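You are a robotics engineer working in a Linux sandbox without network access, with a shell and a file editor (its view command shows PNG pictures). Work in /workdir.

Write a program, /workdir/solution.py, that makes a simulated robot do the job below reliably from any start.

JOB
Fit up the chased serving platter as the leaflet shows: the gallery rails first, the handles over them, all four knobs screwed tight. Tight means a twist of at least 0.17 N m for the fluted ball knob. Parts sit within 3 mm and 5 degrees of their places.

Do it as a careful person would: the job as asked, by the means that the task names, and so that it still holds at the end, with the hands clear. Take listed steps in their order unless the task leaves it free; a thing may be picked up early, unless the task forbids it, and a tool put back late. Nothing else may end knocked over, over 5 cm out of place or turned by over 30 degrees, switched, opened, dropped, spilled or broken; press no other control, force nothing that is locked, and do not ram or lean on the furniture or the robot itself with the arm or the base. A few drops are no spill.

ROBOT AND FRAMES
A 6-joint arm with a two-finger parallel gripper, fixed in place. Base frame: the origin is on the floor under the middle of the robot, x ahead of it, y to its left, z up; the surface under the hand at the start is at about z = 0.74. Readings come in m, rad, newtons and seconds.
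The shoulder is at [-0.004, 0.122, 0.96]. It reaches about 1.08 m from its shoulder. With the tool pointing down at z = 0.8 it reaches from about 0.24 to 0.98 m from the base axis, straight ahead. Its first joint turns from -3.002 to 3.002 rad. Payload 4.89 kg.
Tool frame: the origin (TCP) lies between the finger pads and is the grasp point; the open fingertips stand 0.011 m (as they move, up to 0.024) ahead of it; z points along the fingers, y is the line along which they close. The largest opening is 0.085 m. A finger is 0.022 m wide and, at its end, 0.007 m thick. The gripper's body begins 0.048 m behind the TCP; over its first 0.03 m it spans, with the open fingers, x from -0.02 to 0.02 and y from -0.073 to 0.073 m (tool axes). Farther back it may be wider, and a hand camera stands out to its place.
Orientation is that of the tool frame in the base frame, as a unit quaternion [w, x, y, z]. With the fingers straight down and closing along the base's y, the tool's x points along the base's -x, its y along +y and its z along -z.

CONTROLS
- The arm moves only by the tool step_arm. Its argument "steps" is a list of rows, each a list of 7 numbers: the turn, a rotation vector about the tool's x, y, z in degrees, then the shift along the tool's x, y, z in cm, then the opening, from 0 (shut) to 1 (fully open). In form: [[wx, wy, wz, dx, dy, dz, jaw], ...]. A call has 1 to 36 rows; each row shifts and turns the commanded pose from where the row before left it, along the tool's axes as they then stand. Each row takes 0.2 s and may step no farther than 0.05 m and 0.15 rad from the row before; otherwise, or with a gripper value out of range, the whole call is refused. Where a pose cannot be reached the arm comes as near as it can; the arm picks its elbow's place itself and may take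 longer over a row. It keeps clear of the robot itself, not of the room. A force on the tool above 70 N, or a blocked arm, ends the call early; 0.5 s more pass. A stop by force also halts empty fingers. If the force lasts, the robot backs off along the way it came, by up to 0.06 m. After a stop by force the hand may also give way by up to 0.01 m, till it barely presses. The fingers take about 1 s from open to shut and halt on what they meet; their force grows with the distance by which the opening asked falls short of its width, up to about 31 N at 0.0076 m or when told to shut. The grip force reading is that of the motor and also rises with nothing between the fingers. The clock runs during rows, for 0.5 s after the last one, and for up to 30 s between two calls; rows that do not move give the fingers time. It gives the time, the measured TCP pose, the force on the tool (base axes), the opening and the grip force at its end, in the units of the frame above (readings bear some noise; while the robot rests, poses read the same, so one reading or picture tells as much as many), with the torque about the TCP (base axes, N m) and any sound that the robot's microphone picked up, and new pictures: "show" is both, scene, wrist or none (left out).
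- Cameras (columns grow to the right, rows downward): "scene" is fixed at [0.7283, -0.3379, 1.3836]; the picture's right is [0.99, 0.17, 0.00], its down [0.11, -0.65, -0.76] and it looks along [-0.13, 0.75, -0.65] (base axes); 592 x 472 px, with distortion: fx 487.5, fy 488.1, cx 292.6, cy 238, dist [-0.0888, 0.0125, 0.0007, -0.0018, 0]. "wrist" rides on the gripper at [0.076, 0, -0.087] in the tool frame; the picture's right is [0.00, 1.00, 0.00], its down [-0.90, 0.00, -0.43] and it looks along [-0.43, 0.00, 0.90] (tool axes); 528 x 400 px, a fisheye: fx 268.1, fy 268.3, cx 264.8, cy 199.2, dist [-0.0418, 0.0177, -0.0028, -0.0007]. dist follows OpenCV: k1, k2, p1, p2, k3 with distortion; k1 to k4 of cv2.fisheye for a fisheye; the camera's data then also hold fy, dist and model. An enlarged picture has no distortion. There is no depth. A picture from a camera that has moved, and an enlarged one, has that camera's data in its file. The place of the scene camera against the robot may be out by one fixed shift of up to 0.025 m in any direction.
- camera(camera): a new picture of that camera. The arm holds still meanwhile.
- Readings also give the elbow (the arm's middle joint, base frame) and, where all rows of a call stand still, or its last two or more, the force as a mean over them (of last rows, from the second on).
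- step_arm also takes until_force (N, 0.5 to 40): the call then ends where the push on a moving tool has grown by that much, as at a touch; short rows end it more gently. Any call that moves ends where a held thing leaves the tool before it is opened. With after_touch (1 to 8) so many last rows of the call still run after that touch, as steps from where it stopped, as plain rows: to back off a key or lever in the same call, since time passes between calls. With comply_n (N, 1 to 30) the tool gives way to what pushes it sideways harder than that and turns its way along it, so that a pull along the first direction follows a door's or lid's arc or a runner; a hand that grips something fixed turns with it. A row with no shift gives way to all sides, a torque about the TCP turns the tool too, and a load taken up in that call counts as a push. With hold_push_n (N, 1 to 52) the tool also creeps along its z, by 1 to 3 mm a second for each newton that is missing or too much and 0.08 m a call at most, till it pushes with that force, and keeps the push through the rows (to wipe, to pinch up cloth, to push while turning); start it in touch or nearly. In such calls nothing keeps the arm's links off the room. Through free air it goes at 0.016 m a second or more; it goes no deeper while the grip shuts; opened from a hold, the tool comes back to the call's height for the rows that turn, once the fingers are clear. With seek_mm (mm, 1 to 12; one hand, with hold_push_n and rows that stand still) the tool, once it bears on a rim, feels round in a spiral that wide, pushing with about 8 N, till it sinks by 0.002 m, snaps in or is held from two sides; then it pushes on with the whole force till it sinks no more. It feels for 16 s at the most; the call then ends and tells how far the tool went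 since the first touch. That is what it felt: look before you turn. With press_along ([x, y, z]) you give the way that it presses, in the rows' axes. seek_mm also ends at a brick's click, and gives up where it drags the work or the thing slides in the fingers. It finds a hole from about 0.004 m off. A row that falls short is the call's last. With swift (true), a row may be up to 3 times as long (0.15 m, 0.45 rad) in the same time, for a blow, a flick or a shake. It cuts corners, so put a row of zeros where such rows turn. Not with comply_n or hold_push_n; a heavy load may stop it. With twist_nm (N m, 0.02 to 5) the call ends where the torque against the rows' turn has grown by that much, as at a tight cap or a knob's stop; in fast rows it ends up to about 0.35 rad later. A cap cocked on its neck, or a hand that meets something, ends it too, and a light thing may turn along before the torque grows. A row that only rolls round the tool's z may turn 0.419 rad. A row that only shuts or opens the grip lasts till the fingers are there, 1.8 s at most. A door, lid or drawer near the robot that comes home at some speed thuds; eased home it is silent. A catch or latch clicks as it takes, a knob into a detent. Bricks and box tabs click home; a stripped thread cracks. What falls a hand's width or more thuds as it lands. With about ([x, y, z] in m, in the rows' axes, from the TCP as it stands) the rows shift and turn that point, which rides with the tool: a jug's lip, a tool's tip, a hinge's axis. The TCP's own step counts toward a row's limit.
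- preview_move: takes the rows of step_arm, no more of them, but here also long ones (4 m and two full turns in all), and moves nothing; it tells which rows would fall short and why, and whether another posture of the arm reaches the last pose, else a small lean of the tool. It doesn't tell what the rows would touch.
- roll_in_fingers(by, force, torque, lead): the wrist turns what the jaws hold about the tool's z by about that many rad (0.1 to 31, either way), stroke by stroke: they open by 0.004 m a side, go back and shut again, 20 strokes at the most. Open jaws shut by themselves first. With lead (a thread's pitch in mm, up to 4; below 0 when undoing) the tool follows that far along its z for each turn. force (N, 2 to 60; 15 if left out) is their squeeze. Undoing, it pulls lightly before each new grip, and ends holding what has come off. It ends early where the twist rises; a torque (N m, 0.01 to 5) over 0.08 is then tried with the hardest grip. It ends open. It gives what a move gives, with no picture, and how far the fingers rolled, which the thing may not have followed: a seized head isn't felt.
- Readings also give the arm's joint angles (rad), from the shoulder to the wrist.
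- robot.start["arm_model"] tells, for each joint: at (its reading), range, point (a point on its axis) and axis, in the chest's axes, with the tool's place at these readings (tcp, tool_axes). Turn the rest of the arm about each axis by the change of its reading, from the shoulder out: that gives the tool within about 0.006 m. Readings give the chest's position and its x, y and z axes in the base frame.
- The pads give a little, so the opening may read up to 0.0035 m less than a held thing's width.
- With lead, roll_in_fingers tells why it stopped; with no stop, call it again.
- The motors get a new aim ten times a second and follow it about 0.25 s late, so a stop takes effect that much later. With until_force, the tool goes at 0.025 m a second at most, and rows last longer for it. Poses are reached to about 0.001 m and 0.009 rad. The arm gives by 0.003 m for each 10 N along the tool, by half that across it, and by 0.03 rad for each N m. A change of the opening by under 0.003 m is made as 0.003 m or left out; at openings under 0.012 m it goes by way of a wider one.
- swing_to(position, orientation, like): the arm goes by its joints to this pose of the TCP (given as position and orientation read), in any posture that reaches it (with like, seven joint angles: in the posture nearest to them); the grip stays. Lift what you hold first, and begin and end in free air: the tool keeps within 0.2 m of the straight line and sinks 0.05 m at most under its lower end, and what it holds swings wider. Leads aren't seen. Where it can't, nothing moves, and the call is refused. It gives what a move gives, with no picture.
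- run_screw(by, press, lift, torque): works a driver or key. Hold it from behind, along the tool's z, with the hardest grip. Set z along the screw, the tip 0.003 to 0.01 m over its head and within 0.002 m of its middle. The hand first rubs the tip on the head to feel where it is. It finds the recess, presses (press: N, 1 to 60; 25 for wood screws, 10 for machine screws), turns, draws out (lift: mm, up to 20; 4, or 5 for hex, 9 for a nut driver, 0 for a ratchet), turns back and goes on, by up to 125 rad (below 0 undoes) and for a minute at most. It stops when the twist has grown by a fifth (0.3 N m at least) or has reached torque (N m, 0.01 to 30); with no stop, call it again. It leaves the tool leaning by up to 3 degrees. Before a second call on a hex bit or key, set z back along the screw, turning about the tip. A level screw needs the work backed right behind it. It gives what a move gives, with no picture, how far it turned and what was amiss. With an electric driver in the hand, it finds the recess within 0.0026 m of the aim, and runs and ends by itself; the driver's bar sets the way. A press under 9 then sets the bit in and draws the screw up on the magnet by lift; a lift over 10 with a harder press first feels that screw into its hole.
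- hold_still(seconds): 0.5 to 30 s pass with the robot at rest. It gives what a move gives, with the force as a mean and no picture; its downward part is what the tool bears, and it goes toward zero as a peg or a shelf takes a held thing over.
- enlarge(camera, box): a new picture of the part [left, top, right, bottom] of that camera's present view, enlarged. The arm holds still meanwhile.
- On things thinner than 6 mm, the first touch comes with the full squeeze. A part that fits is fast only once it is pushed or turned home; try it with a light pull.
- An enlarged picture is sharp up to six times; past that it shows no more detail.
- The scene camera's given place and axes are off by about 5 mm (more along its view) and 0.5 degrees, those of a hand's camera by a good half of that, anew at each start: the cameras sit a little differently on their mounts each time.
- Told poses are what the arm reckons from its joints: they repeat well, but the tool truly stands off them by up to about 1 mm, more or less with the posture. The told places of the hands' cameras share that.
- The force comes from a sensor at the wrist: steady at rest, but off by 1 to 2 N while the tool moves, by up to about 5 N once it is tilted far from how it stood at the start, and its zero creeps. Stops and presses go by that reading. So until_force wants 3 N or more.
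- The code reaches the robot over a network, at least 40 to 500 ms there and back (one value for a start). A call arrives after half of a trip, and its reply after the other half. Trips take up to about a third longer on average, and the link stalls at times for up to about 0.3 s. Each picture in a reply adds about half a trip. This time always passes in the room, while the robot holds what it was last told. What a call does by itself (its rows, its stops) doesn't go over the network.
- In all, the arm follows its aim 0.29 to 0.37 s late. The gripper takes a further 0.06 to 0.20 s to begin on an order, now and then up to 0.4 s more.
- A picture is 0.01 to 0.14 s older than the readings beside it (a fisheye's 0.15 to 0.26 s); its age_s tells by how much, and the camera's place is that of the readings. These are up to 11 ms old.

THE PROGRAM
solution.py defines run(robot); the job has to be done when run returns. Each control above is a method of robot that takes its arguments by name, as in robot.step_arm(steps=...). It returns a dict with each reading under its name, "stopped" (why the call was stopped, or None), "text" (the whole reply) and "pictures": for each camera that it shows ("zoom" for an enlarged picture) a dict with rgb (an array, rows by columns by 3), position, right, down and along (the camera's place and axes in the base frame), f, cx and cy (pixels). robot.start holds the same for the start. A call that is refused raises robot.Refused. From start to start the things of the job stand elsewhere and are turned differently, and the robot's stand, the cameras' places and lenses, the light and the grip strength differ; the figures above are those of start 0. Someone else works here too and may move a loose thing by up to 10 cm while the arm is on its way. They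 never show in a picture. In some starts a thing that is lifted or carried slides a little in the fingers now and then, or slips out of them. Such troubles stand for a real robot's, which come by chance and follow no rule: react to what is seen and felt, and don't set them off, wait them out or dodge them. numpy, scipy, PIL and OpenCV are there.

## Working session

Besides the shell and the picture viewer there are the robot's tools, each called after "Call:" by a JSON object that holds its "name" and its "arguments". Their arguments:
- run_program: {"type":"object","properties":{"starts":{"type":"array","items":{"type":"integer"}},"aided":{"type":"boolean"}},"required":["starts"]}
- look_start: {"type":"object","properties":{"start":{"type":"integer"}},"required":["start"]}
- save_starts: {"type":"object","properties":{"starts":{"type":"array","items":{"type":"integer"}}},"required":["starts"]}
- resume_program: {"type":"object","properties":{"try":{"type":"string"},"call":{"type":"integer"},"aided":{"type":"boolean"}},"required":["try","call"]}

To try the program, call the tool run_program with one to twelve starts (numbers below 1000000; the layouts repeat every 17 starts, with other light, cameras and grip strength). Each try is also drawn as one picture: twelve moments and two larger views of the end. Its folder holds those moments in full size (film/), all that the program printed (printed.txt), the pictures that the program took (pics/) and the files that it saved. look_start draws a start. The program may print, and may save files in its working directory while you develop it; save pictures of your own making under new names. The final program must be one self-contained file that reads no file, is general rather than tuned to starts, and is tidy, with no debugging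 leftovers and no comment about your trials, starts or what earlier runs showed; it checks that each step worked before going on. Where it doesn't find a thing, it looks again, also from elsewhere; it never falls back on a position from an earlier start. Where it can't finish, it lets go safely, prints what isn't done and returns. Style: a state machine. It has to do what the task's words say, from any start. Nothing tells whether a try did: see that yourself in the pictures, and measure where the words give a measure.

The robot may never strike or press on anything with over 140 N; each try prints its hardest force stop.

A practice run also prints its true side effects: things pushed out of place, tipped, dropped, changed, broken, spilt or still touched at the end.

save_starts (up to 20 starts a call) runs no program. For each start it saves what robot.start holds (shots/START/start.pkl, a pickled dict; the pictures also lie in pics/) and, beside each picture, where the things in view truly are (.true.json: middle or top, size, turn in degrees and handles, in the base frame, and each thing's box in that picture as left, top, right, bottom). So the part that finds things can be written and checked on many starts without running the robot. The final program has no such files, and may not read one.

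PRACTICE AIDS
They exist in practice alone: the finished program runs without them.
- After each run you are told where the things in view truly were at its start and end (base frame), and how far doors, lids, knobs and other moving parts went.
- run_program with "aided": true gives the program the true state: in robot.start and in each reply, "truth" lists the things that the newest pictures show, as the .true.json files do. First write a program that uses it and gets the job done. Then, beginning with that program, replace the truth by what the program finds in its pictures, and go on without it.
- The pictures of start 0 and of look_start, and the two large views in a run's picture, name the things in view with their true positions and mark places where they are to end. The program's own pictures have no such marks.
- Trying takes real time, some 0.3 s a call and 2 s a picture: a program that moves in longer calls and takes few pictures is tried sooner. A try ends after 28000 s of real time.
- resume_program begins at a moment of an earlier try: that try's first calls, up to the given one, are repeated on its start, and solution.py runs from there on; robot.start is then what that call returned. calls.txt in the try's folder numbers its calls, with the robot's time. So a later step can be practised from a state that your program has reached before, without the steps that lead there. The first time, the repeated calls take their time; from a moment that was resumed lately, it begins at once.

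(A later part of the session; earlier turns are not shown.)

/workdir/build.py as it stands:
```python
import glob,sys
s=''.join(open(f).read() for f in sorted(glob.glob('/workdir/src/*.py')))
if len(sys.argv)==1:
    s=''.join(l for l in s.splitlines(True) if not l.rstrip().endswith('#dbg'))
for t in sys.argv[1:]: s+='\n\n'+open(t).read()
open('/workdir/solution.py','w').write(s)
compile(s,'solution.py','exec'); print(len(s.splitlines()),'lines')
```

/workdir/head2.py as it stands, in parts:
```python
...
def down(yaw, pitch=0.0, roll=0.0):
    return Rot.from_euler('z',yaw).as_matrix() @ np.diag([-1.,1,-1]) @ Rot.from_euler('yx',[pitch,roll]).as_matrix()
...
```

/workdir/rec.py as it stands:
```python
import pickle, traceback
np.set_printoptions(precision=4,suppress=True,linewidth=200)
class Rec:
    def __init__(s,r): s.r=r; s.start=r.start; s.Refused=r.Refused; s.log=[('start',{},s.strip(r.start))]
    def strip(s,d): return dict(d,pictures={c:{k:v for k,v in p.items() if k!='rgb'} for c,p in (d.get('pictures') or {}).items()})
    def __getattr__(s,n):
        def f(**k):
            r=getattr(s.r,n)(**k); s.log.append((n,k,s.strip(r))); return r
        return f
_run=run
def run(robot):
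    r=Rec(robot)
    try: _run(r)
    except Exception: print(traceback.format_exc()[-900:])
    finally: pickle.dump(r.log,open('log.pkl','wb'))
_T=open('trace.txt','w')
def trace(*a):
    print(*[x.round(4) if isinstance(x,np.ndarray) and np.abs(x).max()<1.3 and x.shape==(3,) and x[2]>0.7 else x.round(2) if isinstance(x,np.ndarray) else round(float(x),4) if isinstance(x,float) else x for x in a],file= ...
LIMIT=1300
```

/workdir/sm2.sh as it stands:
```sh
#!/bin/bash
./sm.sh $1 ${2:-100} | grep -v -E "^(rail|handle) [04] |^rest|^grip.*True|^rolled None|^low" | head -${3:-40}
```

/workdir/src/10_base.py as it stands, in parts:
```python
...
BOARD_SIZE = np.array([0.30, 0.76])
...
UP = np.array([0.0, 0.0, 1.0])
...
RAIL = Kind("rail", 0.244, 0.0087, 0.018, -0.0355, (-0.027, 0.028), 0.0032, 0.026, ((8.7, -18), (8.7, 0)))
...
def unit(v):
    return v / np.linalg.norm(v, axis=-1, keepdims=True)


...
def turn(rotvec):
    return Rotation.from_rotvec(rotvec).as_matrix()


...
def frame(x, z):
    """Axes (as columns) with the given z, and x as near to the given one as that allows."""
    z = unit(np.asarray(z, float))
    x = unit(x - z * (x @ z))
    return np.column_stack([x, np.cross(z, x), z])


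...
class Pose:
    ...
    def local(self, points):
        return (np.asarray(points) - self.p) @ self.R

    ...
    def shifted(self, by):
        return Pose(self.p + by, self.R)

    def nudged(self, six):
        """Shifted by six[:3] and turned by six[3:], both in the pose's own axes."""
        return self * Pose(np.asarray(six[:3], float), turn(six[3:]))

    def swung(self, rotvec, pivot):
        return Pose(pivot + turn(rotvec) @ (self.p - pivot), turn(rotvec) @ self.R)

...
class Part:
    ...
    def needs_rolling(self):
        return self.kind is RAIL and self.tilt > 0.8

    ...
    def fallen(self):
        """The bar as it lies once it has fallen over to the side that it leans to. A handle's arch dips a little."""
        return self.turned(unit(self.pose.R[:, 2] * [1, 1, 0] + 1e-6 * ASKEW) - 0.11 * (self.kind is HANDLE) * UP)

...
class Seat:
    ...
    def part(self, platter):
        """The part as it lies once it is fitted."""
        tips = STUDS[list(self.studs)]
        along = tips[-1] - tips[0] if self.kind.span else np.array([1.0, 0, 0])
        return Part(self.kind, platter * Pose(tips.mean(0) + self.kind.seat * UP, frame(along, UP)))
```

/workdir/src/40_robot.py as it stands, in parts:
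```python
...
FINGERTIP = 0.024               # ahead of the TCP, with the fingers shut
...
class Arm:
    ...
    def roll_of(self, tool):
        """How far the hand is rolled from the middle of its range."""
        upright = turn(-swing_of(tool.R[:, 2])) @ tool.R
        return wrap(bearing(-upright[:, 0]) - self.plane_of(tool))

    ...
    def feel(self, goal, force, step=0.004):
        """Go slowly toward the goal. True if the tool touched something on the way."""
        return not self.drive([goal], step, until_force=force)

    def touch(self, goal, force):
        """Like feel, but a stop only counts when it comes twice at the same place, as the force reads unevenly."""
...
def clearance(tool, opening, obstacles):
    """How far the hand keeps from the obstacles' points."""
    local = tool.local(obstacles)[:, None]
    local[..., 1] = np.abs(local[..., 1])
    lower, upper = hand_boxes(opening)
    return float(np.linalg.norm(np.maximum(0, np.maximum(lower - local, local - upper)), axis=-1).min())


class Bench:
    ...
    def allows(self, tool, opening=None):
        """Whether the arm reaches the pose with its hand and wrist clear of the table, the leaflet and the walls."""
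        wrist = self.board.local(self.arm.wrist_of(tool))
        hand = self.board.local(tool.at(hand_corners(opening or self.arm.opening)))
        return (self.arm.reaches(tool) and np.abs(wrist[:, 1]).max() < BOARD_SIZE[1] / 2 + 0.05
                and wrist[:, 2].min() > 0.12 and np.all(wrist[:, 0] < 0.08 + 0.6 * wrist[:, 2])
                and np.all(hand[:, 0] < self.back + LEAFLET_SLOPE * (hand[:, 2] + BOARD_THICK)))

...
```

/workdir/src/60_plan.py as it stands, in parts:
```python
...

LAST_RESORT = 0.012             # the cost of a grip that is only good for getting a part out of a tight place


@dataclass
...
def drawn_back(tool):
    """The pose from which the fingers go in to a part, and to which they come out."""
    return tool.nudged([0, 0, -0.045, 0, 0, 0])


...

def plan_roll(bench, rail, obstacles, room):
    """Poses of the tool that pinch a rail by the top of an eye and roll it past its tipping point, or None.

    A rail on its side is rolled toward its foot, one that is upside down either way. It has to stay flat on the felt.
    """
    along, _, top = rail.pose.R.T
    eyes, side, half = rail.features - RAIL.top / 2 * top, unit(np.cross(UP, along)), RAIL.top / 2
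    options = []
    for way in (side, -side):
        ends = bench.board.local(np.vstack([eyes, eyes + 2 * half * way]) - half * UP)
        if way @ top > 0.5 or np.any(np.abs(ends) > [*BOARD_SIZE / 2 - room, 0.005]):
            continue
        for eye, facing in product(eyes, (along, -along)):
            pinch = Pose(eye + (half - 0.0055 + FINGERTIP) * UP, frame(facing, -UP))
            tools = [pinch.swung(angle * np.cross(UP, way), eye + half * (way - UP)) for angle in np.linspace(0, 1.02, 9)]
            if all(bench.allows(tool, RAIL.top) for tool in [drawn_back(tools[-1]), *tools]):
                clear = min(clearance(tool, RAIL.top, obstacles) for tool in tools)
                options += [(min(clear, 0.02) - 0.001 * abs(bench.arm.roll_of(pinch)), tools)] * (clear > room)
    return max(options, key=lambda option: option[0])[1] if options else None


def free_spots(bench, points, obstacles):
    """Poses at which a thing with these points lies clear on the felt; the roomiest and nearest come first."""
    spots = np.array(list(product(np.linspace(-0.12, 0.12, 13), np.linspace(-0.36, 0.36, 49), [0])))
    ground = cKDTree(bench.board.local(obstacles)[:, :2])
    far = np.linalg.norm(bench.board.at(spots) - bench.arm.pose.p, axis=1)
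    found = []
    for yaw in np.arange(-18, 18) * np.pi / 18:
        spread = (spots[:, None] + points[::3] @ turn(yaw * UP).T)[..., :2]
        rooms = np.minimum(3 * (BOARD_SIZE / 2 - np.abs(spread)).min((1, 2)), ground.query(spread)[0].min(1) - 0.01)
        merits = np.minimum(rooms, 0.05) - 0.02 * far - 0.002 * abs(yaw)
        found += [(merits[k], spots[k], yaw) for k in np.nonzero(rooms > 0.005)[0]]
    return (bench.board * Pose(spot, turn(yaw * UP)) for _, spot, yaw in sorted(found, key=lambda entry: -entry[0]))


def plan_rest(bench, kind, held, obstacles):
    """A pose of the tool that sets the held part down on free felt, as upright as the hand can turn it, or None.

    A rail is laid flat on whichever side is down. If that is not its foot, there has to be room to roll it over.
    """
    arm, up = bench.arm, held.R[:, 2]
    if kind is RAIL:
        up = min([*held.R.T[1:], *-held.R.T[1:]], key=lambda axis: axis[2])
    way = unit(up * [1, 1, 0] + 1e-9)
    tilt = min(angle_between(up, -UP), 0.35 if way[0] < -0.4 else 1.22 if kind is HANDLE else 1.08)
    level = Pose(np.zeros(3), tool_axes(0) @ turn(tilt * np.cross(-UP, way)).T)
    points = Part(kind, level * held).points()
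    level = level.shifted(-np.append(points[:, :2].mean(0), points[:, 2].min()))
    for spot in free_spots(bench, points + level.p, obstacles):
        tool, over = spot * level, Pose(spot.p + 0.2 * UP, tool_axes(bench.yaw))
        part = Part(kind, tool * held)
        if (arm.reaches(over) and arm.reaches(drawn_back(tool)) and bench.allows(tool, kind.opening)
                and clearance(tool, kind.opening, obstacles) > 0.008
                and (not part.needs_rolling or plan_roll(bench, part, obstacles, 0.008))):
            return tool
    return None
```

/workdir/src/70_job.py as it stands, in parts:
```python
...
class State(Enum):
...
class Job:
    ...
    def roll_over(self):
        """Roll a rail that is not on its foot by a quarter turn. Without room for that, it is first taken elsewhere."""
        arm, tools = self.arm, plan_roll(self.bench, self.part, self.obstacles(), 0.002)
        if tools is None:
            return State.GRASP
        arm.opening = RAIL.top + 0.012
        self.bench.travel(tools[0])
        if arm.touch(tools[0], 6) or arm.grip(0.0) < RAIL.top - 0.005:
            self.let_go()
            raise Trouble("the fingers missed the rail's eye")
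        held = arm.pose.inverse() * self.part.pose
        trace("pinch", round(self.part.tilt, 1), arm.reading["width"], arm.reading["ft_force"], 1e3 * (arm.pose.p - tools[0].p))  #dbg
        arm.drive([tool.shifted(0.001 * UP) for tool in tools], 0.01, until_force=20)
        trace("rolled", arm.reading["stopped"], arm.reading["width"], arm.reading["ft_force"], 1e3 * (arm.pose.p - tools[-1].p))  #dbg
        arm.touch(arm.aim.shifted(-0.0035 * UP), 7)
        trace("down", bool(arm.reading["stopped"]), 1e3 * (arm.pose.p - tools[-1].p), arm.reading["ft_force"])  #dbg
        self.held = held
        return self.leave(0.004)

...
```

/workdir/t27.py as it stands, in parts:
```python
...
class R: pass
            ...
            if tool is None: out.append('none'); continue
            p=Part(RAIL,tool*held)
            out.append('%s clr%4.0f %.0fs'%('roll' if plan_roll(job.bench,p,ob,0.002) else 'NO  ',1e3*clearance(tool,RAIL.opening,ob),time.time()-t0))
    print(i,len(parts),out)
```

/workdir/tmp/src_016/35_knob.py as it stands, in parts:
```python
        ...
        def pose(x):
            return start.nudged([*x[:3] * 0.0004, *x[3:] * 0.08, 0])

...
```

```bash
cd /workdir && cat sm.sh; for r in 158 164 165; do echo "##### $r"; ./sm2.sh 018_start$r 130 34; done
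```

```text
#!/bin/bash
# short view of a trace: one line per event
grep -v -E "^(==|\[|glimpse|platter|  |entry|check|roll [0-9]|first|on seat)" runs/$1/trace.txt | sed -E 's/\[\([^]]*\)\]//; s/\[None[^]]*\]//; s/ +/ /g; s/the commanded pose.*one//' | cut -c1-${2:-120}
##### 158
TROUBLE a part slipped out of the fingers [0.672 0.1577 0.8729]
dropped rail [0.6011 0.2174 0.8716]
rail 1 [0.6573 0.2677 0.7506] [14.84 3.92 -0.36]
rail 1 [0.6573 0.2677 0.7506] [14.84 3.92 -0.36]
lying rail 4 [0.48, 0.69, 0.52, 0.72] [0.6146 0.2689 0.7668] [ 0.21 -0.98 -0. ] [-26.02 -3.71 6.82]
touched on the way down [ 0.08 0.65 -2.18] [-0.8, 0.2, 0.5]
grip 0.018 32.0 [-0.3, -0.4, 0.4] [ 0.14 8.35 21.79] False 0
TROUBLE a part slipped out of the fingers [0.6863 0.1799 0.8689]
lying rail 4 [0.51, 0.68, 0.51, 0.72] [0.6911 0.1955 0.766 ] [-0.61 -0.8 0. ] [-20.87 16.94 6.03]
grip 0.018 32.0 [0.7, 0.2, -0.7] [-0.45 8.72 17.95] False 0
down True [0.9899 0.4196 1.2638] [1.3, -0.5, -0.6]
lying rail 4 [0.7, 0.48, 0.71, 0.49] [0.7281 0.1606 0.7593] [ 0.25 0.97 -0. ] [ 0.02 0.61 -0.33]
pinch 1.6 0.018 [-0.1, 0.2, -0.5] [ 0.57 1. -1.11]
down True [0.06 0.18 0.12] [0.8, -1.2, 1.2]
lying rail 4 [0.67, 0.47, 0.72, 0.51] [0.7279 0.1637 0.7597] [ 0.22 0.98 -0. ] [ 3.46 16.64 -3.17]
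pinch 1.6 0.018 [-0.4, -0.6, -0.1] [-0.53 0.48 0.07]
down True [-0.41 0.62 0.4 ] [1.2, -1.0, 1.0]
lying rail 4 [0.67, 0.48, 0.71, 0.51] [0.7292 0.166 0.7602] [ 0.19 0.98 -0. ] [ 3.75 14.16 -3.07]
pinch 1.6 0.018 [0.5, 0.2, -0.5] [0.11 1.05 0.12]
down False [ 0.59 1.47 -1.26] [-0.3, -0.4, 4.8]
rail 3 [0.7303 0.1616 0.751 ] [ 0.98 -2.27 -2.23]
RIGHTED rail
down True [0.4521 0.7264 1.0472] [0.0, -0.4, -0.4]
dropped handle [0.6919 0.1181 0.8933]
RIGHTED handle
down True [-0.1 -0.09 0.61] [-0.5, -0.3, -0.3]
knob 0.52 [0.2349 0.455 0.7618] [0.1389 0.0762 0.9874] [-1.16 -0.09 1.76]
dropped knob [0.311 0.393 0.8702]
knob 0.53 [0.3024 0.4019 0.7618] [ 0.0138 -0.0379 0.9992] [-0.47 -0.62 1.84]
RIGHTED knob
TROUBLE a part slipped out of the fingers [0.2633 0.436 0.8047]
##### 164
dropped rail [0.7482 0.398 0.8742]
lying rail 4 [0.67, 0.57, 0.65, 0.55] [0.7867 0.3509 0.7601] [-0.84 0.55 0. ] [ 0.04 -0.01 0.14]
grip 0.0181 31.0 [0.4, -0.3, -0.1] [ 0.27 -9.38 17.92] False 0
down True [-0.63 0.22 1.54] [0.3, 0.0, -0.4]
lying rail 4 [0.7, 0.55, 0.65, 0.57] [0.4175 0.7461 0.7594] [-0.54 0.84 0. ] [-0.18 -0.17 -0.58]
pinch 1.6 0.0181 [0.3, -0.2, 0.0] [ 0.06 0.6 -0.13]
down True [0.03 0.74 1.4 ] [2.7, 1.2, 1.3]
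lying rail 4 [0.7, 0.54, 0.66, 0.54] [0.4171 0.7472 0.7605] [-0.55 0.84 0. ] [-7.49 11.65 -3.63]
pinch 1.6 0.0181 [0.1, -0.6, -0.2] [-0.13 0.7 -1.5 ]
down False [-0.43 0.3 -0.97] [2.4, 0.5, 2.8]
grip 0.0032 27.2 [0.3, -0.8, -0.2] [-27.36 -0.42 10.44] False 1
down True [-0.23 0.75 8.32] [-0.3, -1.3, 1.3]
pinch 3.1 0.0181 [0.3, -0.4, -0.1] [-0.4725 -0.7134 1.148 ]
down True [-0.25 0.02 1.98] [2.8, 0.9, 1.1]
lying rail 4 [0.66, 0.54, 0.68, 0.57] [0.427 0.733 0.7599] [-0.55 0.84 -0. ] [ 2.61 -4.2 -3.09]
grip 0.0181 30.6 [-0.3, -0.8, 0.3] [ 0.27 -9.54 18.15] False 0
down True [-0.12 1.01 1.6 ] [-0.1, -0.8, -0.3]
lying rail 4 [0.69, 0.55, 0.64, 0.56] [0.4181 0.7471 0.76 ] [-0.53 0.85 -0. ] [ 0.02 0.04 -0.04]
pinch 1.6 0.0181 [-0.2, -0.8, 0.1] [-0.26 -0.12 0.41]
down False [-0.14 0.21 -0.06] [1.5, 0.4, 5.5]
RIGHTED rail
down True [0.05 0.64 0.41] [-0.4, -0.9, -0.2]
dropped handle [0.7624 0.3493 0.8958]
RIGHTED handle
down True [ 0.23 -0.39 0.57] [0.1, -1.1, 0.4]
knob 0.67 [0.8834 0.3528 0.7618] [0.0852 0.0259 0.996 ] [-0.63 -0.79 1.82]
dropped knob [0.7302 0.4394 0.8684]
knob 0.8 [0.7677 0.3759 0.7622] [ 0.65 -0.56 -0.52] [ 0.91 -1.79 2.16]
grip 0.0244 30.8 [1.2, -0.2, 1.9] [-10.94 0.23 9.04] False 11
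TROUBLE a part slipped out of the fingers [0.7698 0.3737 0.7978]
knob 0.69 [0.7638 0.3784 0.7626] [ 0.8 -0.6 0.09] [ 0.81 -0.71 2.62]
grip 0.0248 31.0 [-0.2, -0.7, 0.8] [-11.77 -0.29 16.85] False 11
down True [0.2786 0.3924 1.0549] [1.8, -0.5, 2.3]
knob 0.68 [0.6597 0.3071 0.7616] [0.0521 0.0545 0.9972] [ 1.03 -0.39 -2.8 ]
##### 165
dropped rail [0.4789 0.5183 0.8726]
lying rail 4 [0.3, 0.64, 0.45, 0.66] [0.489 0.5797 0.767 ] [ 0.23 -0.97 0. ] [-2.2 2.51 6.99]
grip 0.018 32.5 [0.5, 1.0, 1.1] [-50.37 8.41 15.16] False 0
down True [0.32 0.43 1.91] [0.3, 1.5, 1.0]
lying rail 4 [0.5, 0.71, 0.51, 0.66] [0.7533 0.2638 0.7593] [ 0.26 -0.97 -0. ] [-0.18 -0.89 -1.19]
pinch 1.6 0.018 [0.4, 1.2, 0.2] [ 0.12 0.05 -0.61]
down False [ 0.24 -0.12 -1.28] [-1.3, -1.8, 7.8]
pinch 3.1 0.018 [0.3, 0.5, 0.2] [-0.07 0.31 0.21]
down True [0.3 0.15 1.34] [-0.4, 0.4, 3.3]
rail 3 [0.7519 0.267 0.7485] [ 3.13 -14.27 -4.69]
pinch 3.1 0.018 [0.6, 0.8, 1.1] [-0.67 0.09 0.51]
down True [-0.5324 -0.0287 0.9371] [-0.5, 1.0, 3.7]
lying rail 4 [0.49, 0.72, 0.5, 0.66] [0.7459 0.2904 0.7595] [ 0.22 -0.98 0. ] [-1.24 3.02 -1.98]
TROUBLE the fingers missed the rail's eye [0.6289 0.2549 0.8172]
lying rail 4 [0.48, 0.71, 0.48, 0.66] [0.7035 0.292 0.7596] [ 0.22 -0.97 -0. ] [-0.59 0.46 -0.41]
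pinch 1.6 0.018 [0.0, 1.6, 0.5] [-0.6 0.27 -0.73]
down False [-0.48 -0.42 -1.7 ] [-2.7, -0.3, 7.9]
RIGHTED rail
down True [ 0.05 -0.07 0.13] [0.3, 1.3, 0.6]
dropped handle [0.806 0.394 0.8958]
RIGHTED handle
down True [ 0.28 0.44 -0.78] [0.1, 1.3, 0.7]
knob 0.57 [0.7948 0.2071 0.7614] [-0.0186 -0.0121 0.9998] [1.18 0.59 1.37]
dropped knob [0.6029 0.3774 0.8677]
knob 0.53 [0.6487 0.3828 0.7613] [-0.86 0.03 -0.51] [-0.95 2.05 1.25]
grip 0.0264 33.0 [0.7, 0.6, 0.9] [-4.62 -9.45 8.01] False 11
down True [ 0.17 -0. 8.77] [2.7, 0.3, 0.2]
knob 0.04 [0.7843 0.277 0.7657] [ 0.43 -0.86 0.29] [ -2.33 -10.39 -7.22]
knob 0.59 [0.7971 0.3576 0.7614] [-0.01 -0.85 -0.52] [ 0.33 -2.16 1.44]
grip 0.0244 32.8 [0.5, 0.6, -0.3] [-10.47 -0.26 9.75] False 11
down True [-0.28 -0.14 0.35] [0.0, 1.4, 2.7]
knob 0.5 [0.7721 0.204 0.7626] [ 0.25 -0.97 0.05] [ 2.11 -8.14 -2.32]
grip 0.0249 33.1 [0.9, 0.5, 0.2] [-11.22 -0.63 15.41] False 11
down True [-0.1358 -1.0034 1.0479] [0.1, 1.9, 3.2]
```

```bash
cd /workdir && python3 - <<'E'
import re
p='src/60_plan.py'; s=open(p).read()
a=s.index('def plan_roll('); b=s.index('def free_spots(')
s=s[:a]+'''def plan_roll(bench, rail, obstacles, room):
    """Poses of the tool that pinch a lying rail by the top of an eye and roll it toward its foot, or None.

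    It has to lie flat on the felt, before and after.
    """
    along, half = rail.pose.R[:, 0], RAIL.top / 2
    eyes, way = rail.features - half * rail.pose.R[:, 2], -unit(rail.pose.R[:, 2] * [1, 1, 0])
    ends = bench.board.local(np.vstack([eyes, eyes + 2 * half * way]) - half * UP)
    if np.any(np.abs(ends) > [*BOARD_SIZE / 2 - room, 0.005]):
        return None
    options = []
    for eye, facing in product(eyes, (along, -along)):
        pinch = Pose(eye + (half - 0.0055 + FINGERTIP) * UP, frame(facing, -UP))
        tools = [pinch.swung(angle * np.cross(UP, way), eye + half * (way - UP)) for angle in np.linspace(0, SIDE_LEAN, 9)]
        if all(bench.allows(tool, RAIL.top) for tool in [drawn_back(tools[-1]), *tools]):
            clear = min(clearance(tool, RAIL.top, obstacles) for tool in tools)
            options += [(min(clear, 0.02) - 0.001 * abs(bench.arm.roll_of(pinch)), tools)] * (clear > room)
    return max(options, key=lambda option: option[0])[1] if options else None


'''+s[b:]
s=s.replace('''LAST_RESORT = 0.012             # the cost of a grip that is only good for getting a part out of a tight place
''','''LAST_RESORT = 0.012             # the cost of a grip that is only good for getting a part out of a tight place
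SIDE_LEAN = 1.02                # how far the hand can lean toward a finger with its fingertips at the felt
''')
s=s.replace('''    A rail is laid flat on whichever side is down. If that is not its foot, there has to be room to roll it over.
''','''    A rail that is upside down is tipped on its side. For a rail on its side there has to be room to roll it over.
''')
s=s.replace('''        up = min([*held.R.T[1:], *-held.R.T[1:]], key=lambda axis: axis[2])
''','''        ups = np.array([[0, 0, 1], [0, 1, 0], [0, -1, 0], [0, np.sin(SIDE_LEAN), -np.cos(SIDE_LEAN)]]) @ held.R.T
        up = ups[ups[:, 2].argmin()]
''')
s=s.replace("plan_roll(bench, part, obstacles, 0.008))","plan_roll(bench, part.fallen(), obstacles, 0.008))")
open(p,'w').write(s)
p='src/10_base.py'; s=open(p).read()
s=s.replace("return self.kind is RAIL and self.tilt > 0.8","return self.kind is RAIL and self.lying")
open(p,'w').write(s)
p='src/70_job.py'; s=open(p).read()
s=s.replace('''        """Roll a rail that is not on its foot by a quarter turn. Without room for that, it is first taken elsewhere."""''','''        """Roll a rail that lies on its side by a quarter turn. Without room for that, it is first taken elsewhere."""''')
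s=s.replace("arm.touch(arm.aim.shifted(-0.0035 * UP), 7)","arm.feel(tools[-1].shifted(-0.0028 * UP), 18)")
open(p,'w').write(s)
E
cat > exp4.py <<'E'
class Job(Job):
    cycles=0
    def align(s):
        s.cycles+=1; trace('RIGHTED',s.cycles)
        if s.cycles>3: return State.FINISH
        s.visits.clear()
        s.held=s.held.nudged([0,0,RAIL.top,np.pi,0,0])
        return State.PUT_DOWN
    def locate(s):
        r=super().locate()
        T=[t for t in s.robot.log[-1][2].get('truth') or [] if 'rail' in t['name']]
        T=[t for e in s.robot.log[-6:] for t in e[2].get('truth') or [] if 'rail' in t['name']]
        if T and s.part: t=min(T,key=lambda t:np.linalg.norm(t['centre']-s.part.pose.p)); trace('TILT',t['tilt'],round(np.degrees(s.part.tilt)))
        else: trace('TILT lost',[t['tilt'] for t in T])
        return r
E
python3 - <<'E'
import re
s=open('/workdir/t27.py').read()
s=s.replace("p=Part(RAIL,tool*held)\n","p=Part(RAIL,tool*held).fallen()\n")
open('/workdir/t27.py','w').write(s)
E
python3 t27.py; python3 build.py exp4.py rec.py
```

```text
0 8 ['roll clr  25 1s', 'none', 'roll clr  31 1s', 'roll clr  31 1s']
1 8 ['roll clr  15 1s', 'none', 'roll clr  38 1s', 'roll clr  43 1s']
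2 8 ['roll clr  30 1s', 'roll clr  27 1s', 'roll clr  46 0s', 'roll clr  41 0s']
3 8 ['roll clr  12 0s', 'none', 'roll clr  38 1s', 'roll clr  15 0s']
4 8 ['roll clr  27 0s', 'none', 'none', 'none']
5 8 ['none', 'none', 'roll clr  19 1s', 'roll clr  37 1s']
6 8 ['roll clr  28 0s', 'none', 'roll clr  40 1s', 'roll clr  15 1s']
7 8 ['roll clr  35 1s', 'roll clr  11 1s', 'roll clr  28 1s', 'roll clr  48 1s']
8 8 ['roll clr  32 0s', 'none', 'roll clr  42 1s', 'none']
9 8 ['roll clr  17 1s', 'none', 'roll clr  11 1s', 'none']
10 8 ['roll clr  27 0s', 'roll clr  15 0s', 'roll clr  27 0s', 'roll clr  15 0s']
11 8 ['none', 'none', 'roll clr  14 1s', 'none']
12 8 ['roll clr  25 2s', 'none', 'roll clr  34 1s', 'roll clr  83 1s']
13 8 ['roll clr   8 3s', 'roll clr  10 1s', 'roll clr  74 1s', 'roll clr  14 1s']
14 8 ['roll clr  35 1s', 'roll clr  15 1s', 'roll clr  47 1s', 'roll clr  41 1s']
15 8 ['roll clr  43 1s', 'none', 'roll clr  30 1s', 'roll clr  11 1s']
16 8 ['roll clr  27 1s', 'none', 'roll clr   9 1s', 'none']
1665 lines
```

```bash
cd /workdir && cp -r src tmp/src_tilted && python3 - <<'E'
import re
p='src/60_plan.py'; s=open(p).read()
a=s.index('def plan_roll('); b=s.index('def free_spots(')
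s=s[:a]+'''def plan_roll(bench, rail, obstacles, room):
    """Poses of the tool that pinch a rail by the top of an eye and roll it past its tipping point, or None.

    A rail on its side is rolled toward its foot, one that is upside down either way. It has to stay flat on the felt.
    """
    along, _, top = rail.pose.R.T
    eyes, side, half = rail.features - RAIL.top / 2 * top, unit(np.cross(UP, along)), RAIL.top / 2
    options = []
    for way in (side, -side):
        ends = bench.board.local(np.vstack([eyes, eyes + 2 * half * way]) - half * UP)
        if way @ top > 0.5 or np.any(np.abs(ends) > [*BOARD_SIZE / 2 - room, 0.005]):
            continue
        for eye, facing in product(eyes, (along, -along)):
            pinch = Pose(eye + (half - 0.0055 + FINGERTIP) * UP, frame(facing, -UP))
            tools = [pinch.swung(angle * np.cross(UP, way), eye + half * (way - UP)) for angle in np.linspace(0, SIDE_LEAN, 9)]
            if all(bench.allows(tool, RAIL.top) for tool in [drawn_back(tools[-1]), *tools]):
                clear = min(clearance(tool, RAIL.top, obstacles) for tool in tools)
                options += [(min(clear, 0.02) - 0.001 * abs(bench.arm.roll_of(pinch)), tools)] * (clear > room)
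    return max(options, key=lambda option: option[0])[1] if options else None


'''+s[b:]
s=s.replace('''    A rail that is upside down is tipped on its side. For a rail on its side there has to be room to roll it over.
''','''    A rail is laid flat on whichever side is down. If that is not its foot, there has to be room to roll it over.
''')
s=s.replace('''        ups = np.array([[0, 0, 1], [0, 1, 0], [0, -1, 0], [0, np.sin(SIDE_LEAN), -np.cos(SIDE_LEAN)]]) @ held.R.T
        up = ups[ups[:, 2].argmin()]
''','''        up = min([*held.R.T[1:], *-held.R.T[1:]], key=lambda axis: axis[2])
''')
s=s.replace("plan_roll(bench, part.fallen(), obstacles, 0.008))","plan_roll(bench, part, obstacles, 0.008))")
open(p,'w').write(s)
p='src/10_base.py'; s=open(p).read()
s=s.replace("return self.kind is RAIL and self.lying","return self.kind is RAIL and self.tilt > 0.8")
open(p,'w').write(s)
p='src/70_job.py'; s=open(p).read()
s=s.replace('''        """Roll a rail that lies on its side by a quarter turn. Without room for that, it is first taken elsewhere."""''','''        """Roll a rail that is not on its foot by a quarter turn. Without room for that, it is first taken elsewhere."""''')
open(p,'w').write(s)
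E
cat > exp4.py <<'E'
class Job(Job):
    cycles=0; lie=False
    def align(s):
        s.cycles+=1; trace('RIGHTED',s.cycles)
        if s.cycles>2: return State.FINISH
        s.visits.clear()
        s.held=s.held.nudged([0,0,RAIL.top,np.pi,0,0]); s.lie=True
        return State.PUT_DOWN
    def locate(s):
        r=super().locate()
        T=[t for e in s.robot.log[-6:] for t in e[2].get('truth') or [] if 'rail' in t['name']]
        if T and s.part: t=min(T,key=lambda t:np.linalg.norm(t['centre']-s.part.pose.p)); trace('TILT',t['tilt'],round(np.degrees(s.part.tilt)))
        else: trace('TILT lost',[t['tilt'] for t in T])
        if s.lie and s.part and s.part.tilt<0.5:
            s.lie=False; s.part=Part(RAIL,s.part.pose.nudged([0,0,RAIL.top,np.pi,0,0])); return State.ROLL_OVER
        return r
E
sed -i 's/^LIMIT=.*/LIMIT=1100/' rec.py; python3 build.py exp4.py rec.py
```

```text
1666 lines
```

Call:
{"name": "run_program", "arguments": {"starts": [197,214,231,172,177,184], "aided": true}}

```text
start 197: the program ran to its end; ended at 887 s after 483 calls; force stops 0; side effects: none; picture: runs/019_start197/film.png
truly, at the start (base frame, m): chased serving platter middle [0.646, 0.389, 0.77], turned 50.0 degrees; pierced gallery rail middle [0.384, 0.286, 0.749], turned -39.0 degrees; arched scroll handle middle [0.356, 0.564, 0.775], turned -43.0 degrees; pierced gallery rail middle [0.703, 0.265, 0.759], turned 47.0 degrees; arched scroll handle middle [0.735, 0.208, 0.775], turned -43.0 degrees; fluted ball knob middle [0.232, 0.602, 0.762], turned -34.0 degrees; fluted ball knob middle [0.514, 0.51, 0.762], turned -85.0 degrees; fluted ball knob middle [0.729, 0.047, 0.762], turned 88.0 degrees; fluted ball knob middle [0.669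, 0.102, 0.762], turned 100.0 degrees; green felt board middle [0.545, 0.386, 0.745], turned -43.0 degrees
truly, at the end (base frame, m): chased serving platter middle [0.647, 0.39, 0.77], turned 50.0 degrees; pierced gallery rail middle [0.448, 0.473, 0.759], turned 50.0 degrees; arched scroll handle middle [0.356, 0.563, 0.775], turned -43.0 degrees; pierced gallery rail middle [0.704, 0.264, 0.759], turned 47.0 degrees; arched scroll handle middle [0.735, 0.207, 0.775], turned -43.0 degrees; fluted ball knob middle [0.232, 0.602, 0.762], turned -34.0 degrees; fluted ball knob middle [0.517, 0.508, 0.762], turned -86.0 degrees; fluted ball knob middle [0.729, 0.047, 0.762], turned 88.0 degrees; fluted ball knob middle [0.669, 0.102, 0.762], turned 100.0 degrees; green felt board middle [0.546, 0.385, 0.745], turned -43.0 degrees
Not fitted: 2 x rail, 2 x handle, 4 x knob
Last trouble: something was not found, or did not go on

start 214: the program ran to its end; ended at 574 s after 333 calls; force stops 0; side effects: none; picture: runs/019_start214/film.png
truly, at the start (base frame, m): chased serving platter middle [0.646, 0.389, 0.77], turned 50.0 degrees; pierced gallery rail middle [0.384, 0.286, 0.749], turned -39.0 degrees; arched scroll handle middle [0.356, 0.564, 0.775], turned -43.0 degrees; pierced gallery rail middle [0.703, 0.265, 0.759], turned 47.0 degrees; arched scroll handle middle [0.735, 0.208, 0.775], turned -43.0 degrees; fluted ball knob middle [0.232, 0.602, 0.762], turned -34.0 degrees; fluted ball knob middle [0.514, 0.51, 0.762], turned -85.0 degrees; fluted ball knob middle [0.729, 0.047, 0.762], turned 88.0 degrees; fluted ball knob middle [0.669, 0.102, 0.762], turned 100.0 degrees; green felt board middle [0.545, 0.386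, 0.745], turned -43.0 degrees
truly, at the end (base frame, m): chased serving platter middle [0.647, 0.39, 0.77], turned 50.0 degrees; pierced gallery rail middle [0.432, 0.476, 0.759], turned 48.0 degrees; arched scroll handle middle [0.356, 0.564, 0.775], turned -43.0 degrees; pierced gallery rail middle [0.703, 0.265, 0.759], turned 47.0 degrees; arched scroll handle middle [0.735, 0.208, 0.775], turned -43.0 degrees; fluted ball knob middle [0.232, 0.602, 0.762], turned -34.0 degrees; fluted ball knob middle [0.514, 0.51, 0.762], turned -85.0 degrees; fluted ball knob middle [0.729, 0.048, 0.762], turned 88.0 degrees; fluted ball knob middle [0.669, 0.102, 0.762], turned 100.0 degrees; green felt board middle [0.545, 0.386, 0.745], turned -43.0 degrees
Not fitted: 2 x rail, 2 x handle, 4 x knob
Last trouble: the fingers missed the rail's eye

start 231: the program ran to its end; ended at 1113 s after 679 calls; force stops 0; side effects: none; picture: runs/019_start231/film.png
truly, at the start (base frame, m): chased serving platter middle [0.646, 0.389, 0.77], turned 50.0 degrees; pierced gallery rail middle [0.384, 0.286, 0.749], turned -39.0 degrees; arched scroll handle middle [0.356, 0.564, 0.775], turned -43.0 degrees; pierced gallery rail middle [0.703, 0.265, 0.759], turned 47.0 degrees; arched scroll handle middle [0.735, 0.208, 0.775], turned -43.0 degrees; fluted ball knob middle [0.232, 0.602, 0.762], turned -34.0 degrees; fluted ball knob middle [0.514, 0.51, 0.762], turned -85.0 degrees; fluted ball knob middle [0.729, 0.047, 0.762], turned 88.0 degrees; fluted ball knob middle [0.669, 0.102, 0.762], turned 100.0 degrees; green felt board middle [0.545, 0.386, 0.745], turned -43.0 degrees
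truly, at the end (base frame, m): chased serving platter middle [0.647, 0.39, 0.77], turned 50.0 degrees; pierced gallery rail middle [0.43, 0.5, 0.759], turned 49.0 degrees; arched scroll handle middle [0.356, 0.563, 0.775], turned -43.0 degrees; pierced gallery rail middle [0.534, 0.286, 0.759], turned -46.0 degrees; arched scroll handle middle [0.735, 0.208, 0.775], turned -43.0 degrees; fluted ball knob middle [0.232, 0.602, 0.762], turned -34.0 degrees; fluted ball knob middle [0.514, 0.51, 0.762], turned -85.0 degrees; fluted ball knob middle [0.729, 0.047, 0.762], turned 88.0 degrees; fluted ball knob middle [0.669, 0.102, 0.762], turned 100.0 degrees; green felt board middle [0.546, 0.386, 0.745], turned -43.0 degrees
Not fitted: 2 x rail, 2 x handle, 4 x knob
Last trouble: the fingers missed the rail's eye

start 172: the program ran to its end; ended at 721 s after 428 calls; force stops 0; side effects: none; picture: runs/019_start172/film.png
truly, at the start (base frame, m): chased serving platter middle [0.682, 0.321, 0.77], turned -147.0 degrees; pierced gallery rail middle [0.511, 0.399, 0.759], turned 47.0 degrees; arched scroll handle middle [0.399, 0.471, 0.775], turned -49.0 degrees; pierced gallery rail middle [0.575, 0.147, 0.759], turned -41.0 degrees; arched scroll handle middle [0.953, 0.014, 0.774], turned 47.0 degrees; fluted ball knob middle [0.304, 0.401, 0.762], turned -113.0 degrees; fluted ball knob middle [0.404, 0.645, 0.752], turned -130.0 degrees; fluted ball knob middle [1.006, 0.091, 0.762], turned 71.0 degrees; fluted ball knob middle [0.959, 0.104, 0.762], turned 54.0 degrees
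truly, at the end (base frame, m): chased serving platter middle [0.683, 0.321, 0.77], turned -147.0 degrees; pierced gallery rail middle [0.511, 0.399, 0.759], turned 47.0 degrees; arched scroll handle middle [0.399, 0.471, 0.775], turned -49.0 degrees; pierced gallery rail middle [0.785, 0.143, 0.759], turned 47.0 degrees; arched scroll handle middle [0.954, 0.013, 0.774], turned 47.0 degrees; fluted ball knob middle [0.304, 0.401, 0.762], turned -113.0 degrees; fluted ball knob middle [0.404, 0.645, 0.752], turned -130.0 degrees; fluted ball knob middle [1.006, 0.091, 0.762], turned 71.0 degrees; fluted ball knob middle [0.959, 0.104, 0.762], turned 54.0 degrees; green felt board middle [0.654, 0.266, 0.745], turned -43.0 degrees
Not fitted: 2 x rail, 2 x handle, 4 x knob
Last trouble: something was not found, or did not go on

start 177: the program ran to its end; ended at 557 s after 310 calls; force stops 0; side effects: none; picture: runs/019_start177/film.png
truly, at the start (base frame, m): chased serving platter middle [0.608, 0.451, 0.775], turned -104.0 degrees; pierced gallery rail middle [0.43, 0.533, 0.759], turned 49.0 degrees; arched scroll handle middle [0.381, 0.575, 0.775], turned -41.0 degrees; pierced gallery rail middle [0.725, 0.278, 0.759], turned 49.0 degrees; arched scroll handle middle [0.916, 0.23, 0.775], turned -38.0 degrees; fluted ball knob middle [0.251, 0.526, 0.762], turned -20.0 degrees; fluted ball knob middle [0.415, 0.678, 0.762], turned -118.0 degrees; fluted ball knob middle [0.792, 0.109, 0.762], turned -112.0 degrees; fluted ball knob middle [0.773, 0.246, 0.762], turned 61.0 degrees; green felt board middle [0.578, 0.405, 0.745], turned -41.0 degrees
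truly, at the end (base frame, m): chased serving platter middle [0.608, 0.451, 0.775], turned -104.0 degrees; pierced gallery rail middle [0.43, 0.533, 0.759], turned 49.0 degrees; arched scroll handle middle [0.381, 0.575, 0.775], turned -41.0 degrees; pierced gallery rail middle [0.716, 0.291, 0.759], turned 70.0 degrees; arched scroll handle middle [0.916, 0.23, 0.775], turned -38.0 degrees; fluted ball knob middle [0.251, 0.525, 0.762], turned -20.0 degrees; fluted ball knob middle [0.415, 0.678, 0.762], turned -118.0 degrees; fluted ball knob middle [0.792, 0.109, 0.762], turned -112.0 degrees; fluted ball knob middle [0.773, 0.246, 0.762], turned 61.0 degrees; green felt board middle [0.578, 0.405, 0.745], turned -41.0 degrees
Not fitted: 2 x rail, 2 x handle, 4 x knob
Last trouble: a part slipped out of the fingers

start 184: the program ran to its end; ended at 785 s after 431 calls; force stops 0; side effects: none; picture: runs/019_start184/film.png
truly, at the start (base frame, m): chased serving platter middle [0.599, 0.513, 0.775], turned -134.0 degrees; pierced gallery rail middle [0.502, 0.657, 0.759], turned 45.0 degrees; arched scroll handle middle [0.325, 0.702, 0.775], turned 177.0 degrees; pierced gallery rail middle [0.518, 0.33, 0.759], turned 125.0 degrees; arched scroll handle middle [0.873, 0.31, 0.775], turned -55.0 degrees; fluted ball knob middle [0.426, 0.805, 0.762], turned -157.0 degrees; fluted ball knob middle [0.378, 0.517, 0.762], turned -19.0 degrees; fluted ball knob middle [0.621, 0.357, 0.762], turned -178.0 degrees; fluted ball knob middle [0.827, 0.183, 0.752], turned 113.0 degrees
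truly, at the end (base frame, m): chased serving platter middle [0.599, 0.513, 0.775], turned -134.0 degrees; pierced gallery rail middle [0.502, 0.657, 0.759], turned 45.0 degrees; arched scroll handle middle [0.325, 0.703, 0.775], turned 177.0 degrees; pierced gallery rail middle [0.715, 0.332, 0.759], turned -138.0 degrees; arched scroll handle middle [0.873, 0.31, 0.775], turned -55.0 degrees; fluted ball knob middle [0.426, 0.805, 0.762], turned -157.0 degrees; fluted ball knob middle [0.377, 0.517, 0.762], turned -19.0 degrees; fluted ball knob middle [0.621, 0.357, 0.762], turned -178.0 degrees; fluted ball knob middle [0.827, 0.183, 0.752], turned 113.0 degrees; green felt board middle [0.574, 0.487, 0.745], turned -48.0 degrees
Not fitted: 2 x rail, 2 x handle, 4 x knob
Last trouble: something was not found, or did not go on
```

```bash
cd /workdir; for r in 197 214 231 172 177 184; do echo "##### $r"; grep -E "^(TILT|down|TROUBLE|RIGHTED)" runs/019_start$r/trace.txt | sed -E 's/ +/ /g' | cut -c1-90 | tr '\n' '|' | sed -E 's/down False/dF/g; s/down True/dT/g; s/\|TILT/ => /g' | tr '|' '\n' | head -40; done
```

```text
##### 197
TILT 180 180
dT [-0.81 0.66 -0.91] [-0.7, -0.8, 0.3] =>  180 180
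dT [ 0.44 -0.05 2.24] [-0.6, 4.6, 2.9] =>  180 180
dF [ 0.68 -0.14 1.59] [-4.1, 4.2, 18.2] =>  180 180
dF [-0.1481 0.6623 1.0525] [-4.4, 3.1, 13.0] =>  180 180
dF [ 0.3831 -0.4831 0.8164] [-4.6, 3.6, 13.6] =>  180 180
dF [ 1.1384 -0.5755 1.2492] [-4.5, 4.9, 17.6] =>  180 180
dF [0.077 0.0529 0.7865] [-3.5, 3.8, 12.8] =>  180 180
dF [-0.1695 0.0491 0.7716] [-2.6, 3.8, 9.7] =>  180 180
dF [0.23 0.19 0.2 ] [-2.4, 4.2, 10.2] =>  90 90
dF [ 0.09 0.33 -1.18] [-1.9, 4.4, 6.9] =>  0 0
RIGHTED 1
dT [-0.18 0.68 -0.5 ] [-0.3, -0.6, -0.1] =>  0 0
dF [ 0.48 -0.83 0.36] [-3.4, 4.3, 16.7] =>  90 90
dF [-0.3078 0.3231 0.9724] [-3.6, 4.4, 17.3] =>  90 90
dF [ 0.2 0.84 -0.74] [-2.4, 4.2, 6.8] =>  180 180
dF [-0.1615 0.5405 0.9914] [-3.0, -3.4, 11.6] =>  180 180
dF [-0.06 -0.12 0.69] [-3.6, -3.7, 10.9] =>  180 180
dF [0.34 0.44 1.56] [-4.6, 4.3, 16.2] =>  180 180
dF [-0.09 -0.29 1.86] [-3.6, -4.5, 12.5] =>  180 180
dF [-0.67 -0. 1.96] [-8.3, 3.7, 24.1] =>  180 180
dF [0.1203 0.4995 1.1125] [-3.0, -3.2, 11.7] =>  180 180
dF [-0.05 -0.09 1.4 ] [-3.7, 4.2, 19.6] =>  180 180
dF [0.18 0.48 1.33] [-3.5, 4.4, 16.2] =>  180 180
dF [0.179 0.1753 0.7085] [-2.8, -4.3, 15.0] =>  180 180
dT [-0.36 0.93 2.19] [-0.6, 5.4, 2.1] =>  90 90
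dF [ 0.243 -0.1292 1.1318] [-0.9, 5.8, 15.7]
##### 214
TILT 180 179
dT [ 0.57 -0.13 -2.07] [-1.1, -0.1, 0.4] =>  180 180
dF [-0.65 -0.34 0.57] [-0.7, -1.0, 9.3] =>  180 180
dF [-0.4402 0.6945 1.1849] [-2.8, -1.9, 9.7] =>  180 180
dF [-0.4214 -0.8328 0.9248] [-2.3, -0.7, 14.1] =>  180 180
TROUBLE the fingers missed the rail's eye [0.4972 0.6012 0.8132] =>  180 180
dF [ 0.84 -1.08 2.69] [-1.0, -8.4, 24.6] =>  180 180
dT [0.12 0.05 2.17] [-2.0, 0.6, 3.2] =>  180 180
dT [ 0.19 -0.48 4.29] [-2.1, 1.7, 3.5] =>  180 179
dT [0.54 0.32 3.93] [-1.7, -1.0, 5.6] =>  90 90
dT [0.33 0.47 2.78] [-1.5, 0.3, 2.4] =>  90 90
dT [0.85 0.81 2.6 ] [-1.8, 0.1, 2.0] =>  90 90
dT [ 0.27 -0.33 2.85] [-1.7, 0.7, 1.9] =>  90 90
dT [ 0.61 -0.21 2.5 ] [-2.5, -1.2, 5.1] =>  90 90
dF [0.35 0.04 0.09] [-3.8, -3.1, 14.7]
##### 231
TILT 180 180
dT [-0.33 -0.54 -1.4 ] [1.2, 0.2, 0.6] =>  180 180
dF [-0.96 -0.36 0.56] [-3.7, -4.6, 17.5] =>  180 180
dF [0.31 0.44 1.43] [-4.8, -3.9, 20.9] =>  180 180
dF [ 0.12 -0.17 0.25] [-4.1, -5.6, 11.2] =>  90 90
dF [0.05 0.05 0.36] [-4.4, -4.2, 16.4] =>  0 1
RIGHTED 1
dT [ 0.52 -0.2 0.69] [0.3, 0.5, -1.4] =>  0 0
dF [ 0.28 -0.22 0.39] [-4.3, -4.7, 17.0] =>  90 90
TROUBLE the fingers missed the rail's eye [0.5099 0.5922 0.8218] =>  0 0
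RIGHTED 2
dT [-0.09 0.09 -0. ] [-0.3, 0.6, 1.0] =>  0 0
dF [0.25 0.39 0.19] [0.0, -2.7, 12.6] =>  90 90
dF [-0.14 -0.36 -0.45] [-1.8, -3.6, 11.1] =>  180 180
dT [ 0.21 0.84 -0.47] [1.0, 0.4, -1.7] =>  180 180
dF [ 0.57 -0.28 0.52] [0.2, -3.2, 11.6] =>  90 90
dF [-0.42 0.54 -0.03] [0.2, -3.1, 11.8] =>  0 0 =>  0 0 =>  0 0 =>  0 0 =>  0 0 =>  0 0 =>  0 0
##### 172
TILT 0 0
RIGHTED 1
dT [0.09 0.09 0.14] [0.3, 0.4, 0.6] =>  0 0
dF [-0.94 0.03 -1.29] [-0.4, -1.5, 2.1] =>  90 90
dF [-0.18 -0.39 0.3 ] [-1.3, -1.1, 4.8] =>  90 90
dF [0. 0.29 0.47] [-2.2, -1.0, 6.3] =>  90 90
dF [-0.89 0.14 -0.58] [-1.0, -1.7, 0.6] =>  180 180
dT [-0.11 -0.13 -0.7 ] [0.8, 0.1, 1.1] =>  180 180
dF [-0.41 -0.17 0.56] [-1.1, -0.8, 5.8] =>  90 90
dT [-0.08 -0.46 1.31] [1.0, 0.5, 0.7] =>  90 90
dF [-0.44 0.63 -0.88] [-0.7, -2.0, 0.6] =>  0 0
RIGHTED 2
dT [ 1.09 -0.24 0.44] [0.7, 0.2, 0.0] =>  0 0
dF [-0.26 -0.22 -1.23] [-1.0, -1.9, 0.7] =>  90 90
dT [-0.41 -0.45 1.55] [0.3, 0.0, 0.3] =>  90 90
dF [-0.48 -0.36 -0.36] [-0.8, -2.0, 2.0] =>  180 180
dT [-0.07 0. -0.94] [0.8, 0.3, 0.6] =>  180 180
dF [-0.87 0.08 0.35] [-1.1, -1.9, 5.4] =>  90 90
dT [0.58 0.08 1.44] [0.3, -0.1, -0.4] =>  90 90
dF [-0.61 -0.89 0.29] [-4.6, -4.3, 6.2] =>  90 90
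dF [0.3457 0.716 0.7326] [-1.2, -0.8, 6.7] =>  90 90
dF [ 0.18 -0.06 0.12] [-1.1, -1.6, 1.2] =>  0 0
RIGHTED 3
dT [0.15 0.7 0.32] [-0.1, -0.4, 0.8]
##### 177
TILT 0 0
RIGHTED 1
TROUBLE a part slipped out of the fingers [0.704 0.2608 0.8691] =>  0 0
dT [0.26 0.28 0.24] [0.0, -0.3, 0.1] =>  0 0
RIGHTED 2
dT [0.3785 0.1262 1.1997] [-0.8, 0.3, -1.1] =>  0 0
dF [ 0.11 0.18 -0.25] [-0.7, 1.5, 8.3] =>  90 90
dT [ 0.0904 -0.1135 1.1438] [-0.8, -0.3, 0.4] =>  90 90
dF [-0.33 0.25 -0.54] [0.1, 1.5, 7.0] =>  180 180
dT [ 0.84 -0.18 -0.8 ] [0.1, 0.2, -1.7] =>  180 180
dF [-0.74 0.21 0.41] [1.7, 0.2, 11.8] =>  90 90
dT [-0.0303 0.3555 0.9172] [0.0, 0.5, 0.3] =>  90 90
dF [ 0.92 -0.05 -0.87] [-1.0, -0.4, 7.1] =>  0 0
RIGHTED 3
dT [0.04 0.6 0.46] [0.0, 0.2, 0.3]
##### 184
TILT 0 0
RIGHTED 1
dT [0.58 0.57 1.48] [-1.1, 0.5, -0.7] =>  0 0
dF [0.1 0.49 0. ] [-3.9, -0.8, 3.0] =>  90 90
dT [ 0.18 -0.29 3.54] [-0.7, 0.1, 0.4] =>  90 90
dF [ 0.08 0.55 -0.66] [-2.7, -0.7, 6.0] =>  180 180
dT [-0.05 -0.16 -1.07] [-1.1, -0.2, -0.5] =>  180 180
dF [ 0.9343 -0.5477 0.8031] [1.1, -1.7, 10.2] =>  180 180
dF [-0.1605 -0.7185 0.7194] [-3.6, -1.2, 8.7] =>  180 180
dF [ 0.25 -0.45 0.46] [-2.9, -0.4, 4.5] =>  90 90
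dT [-0.24 0.02 1.31] [-0.3, -0.3, -0.8] =>  90 90
dF [-0.24 -0.84 -0.9 ] [-3.2, 0.4, 4.6] =>  0 0
RIGHTED 2
dT [ 0.33 -0.34 0.55] [-1.5, 0.7, 1.9] =>  0 0
dF [ 0.06 -0.94 0.23] [-3.7, -0.2, 6.9] =>  90 90
dT [0.46 0.53 1.95] [-0.6, 0.0, -0.1] =>  90 90
dF [ 0.98 0.5 -0.71] [-2.0, 0.1, 3.6] =>  180 180
dT [0.51 0.52 0.23] [-0.1, 0.7, -0.8] =>  180 180
dF [-0.1295 0.0843 0.8803] [-2.9, 0.3, 6.6] =>  180 180
dF [ 0.81 -0.3 0.29] [-3.0, -0.1, 5.3] =>  90 90
dT [1.16 0.56 3.61] [-0.7, 0.5, -0.4] =>  90 90
dF [ 0.24 -0.25 -0.1 ] [-3.1, 1.0, 5.9] =>  0 0
RIGHTED 3
dT [-0.0786 0.5865 1.0222] [-1.0, 0.3, 2.8]
```

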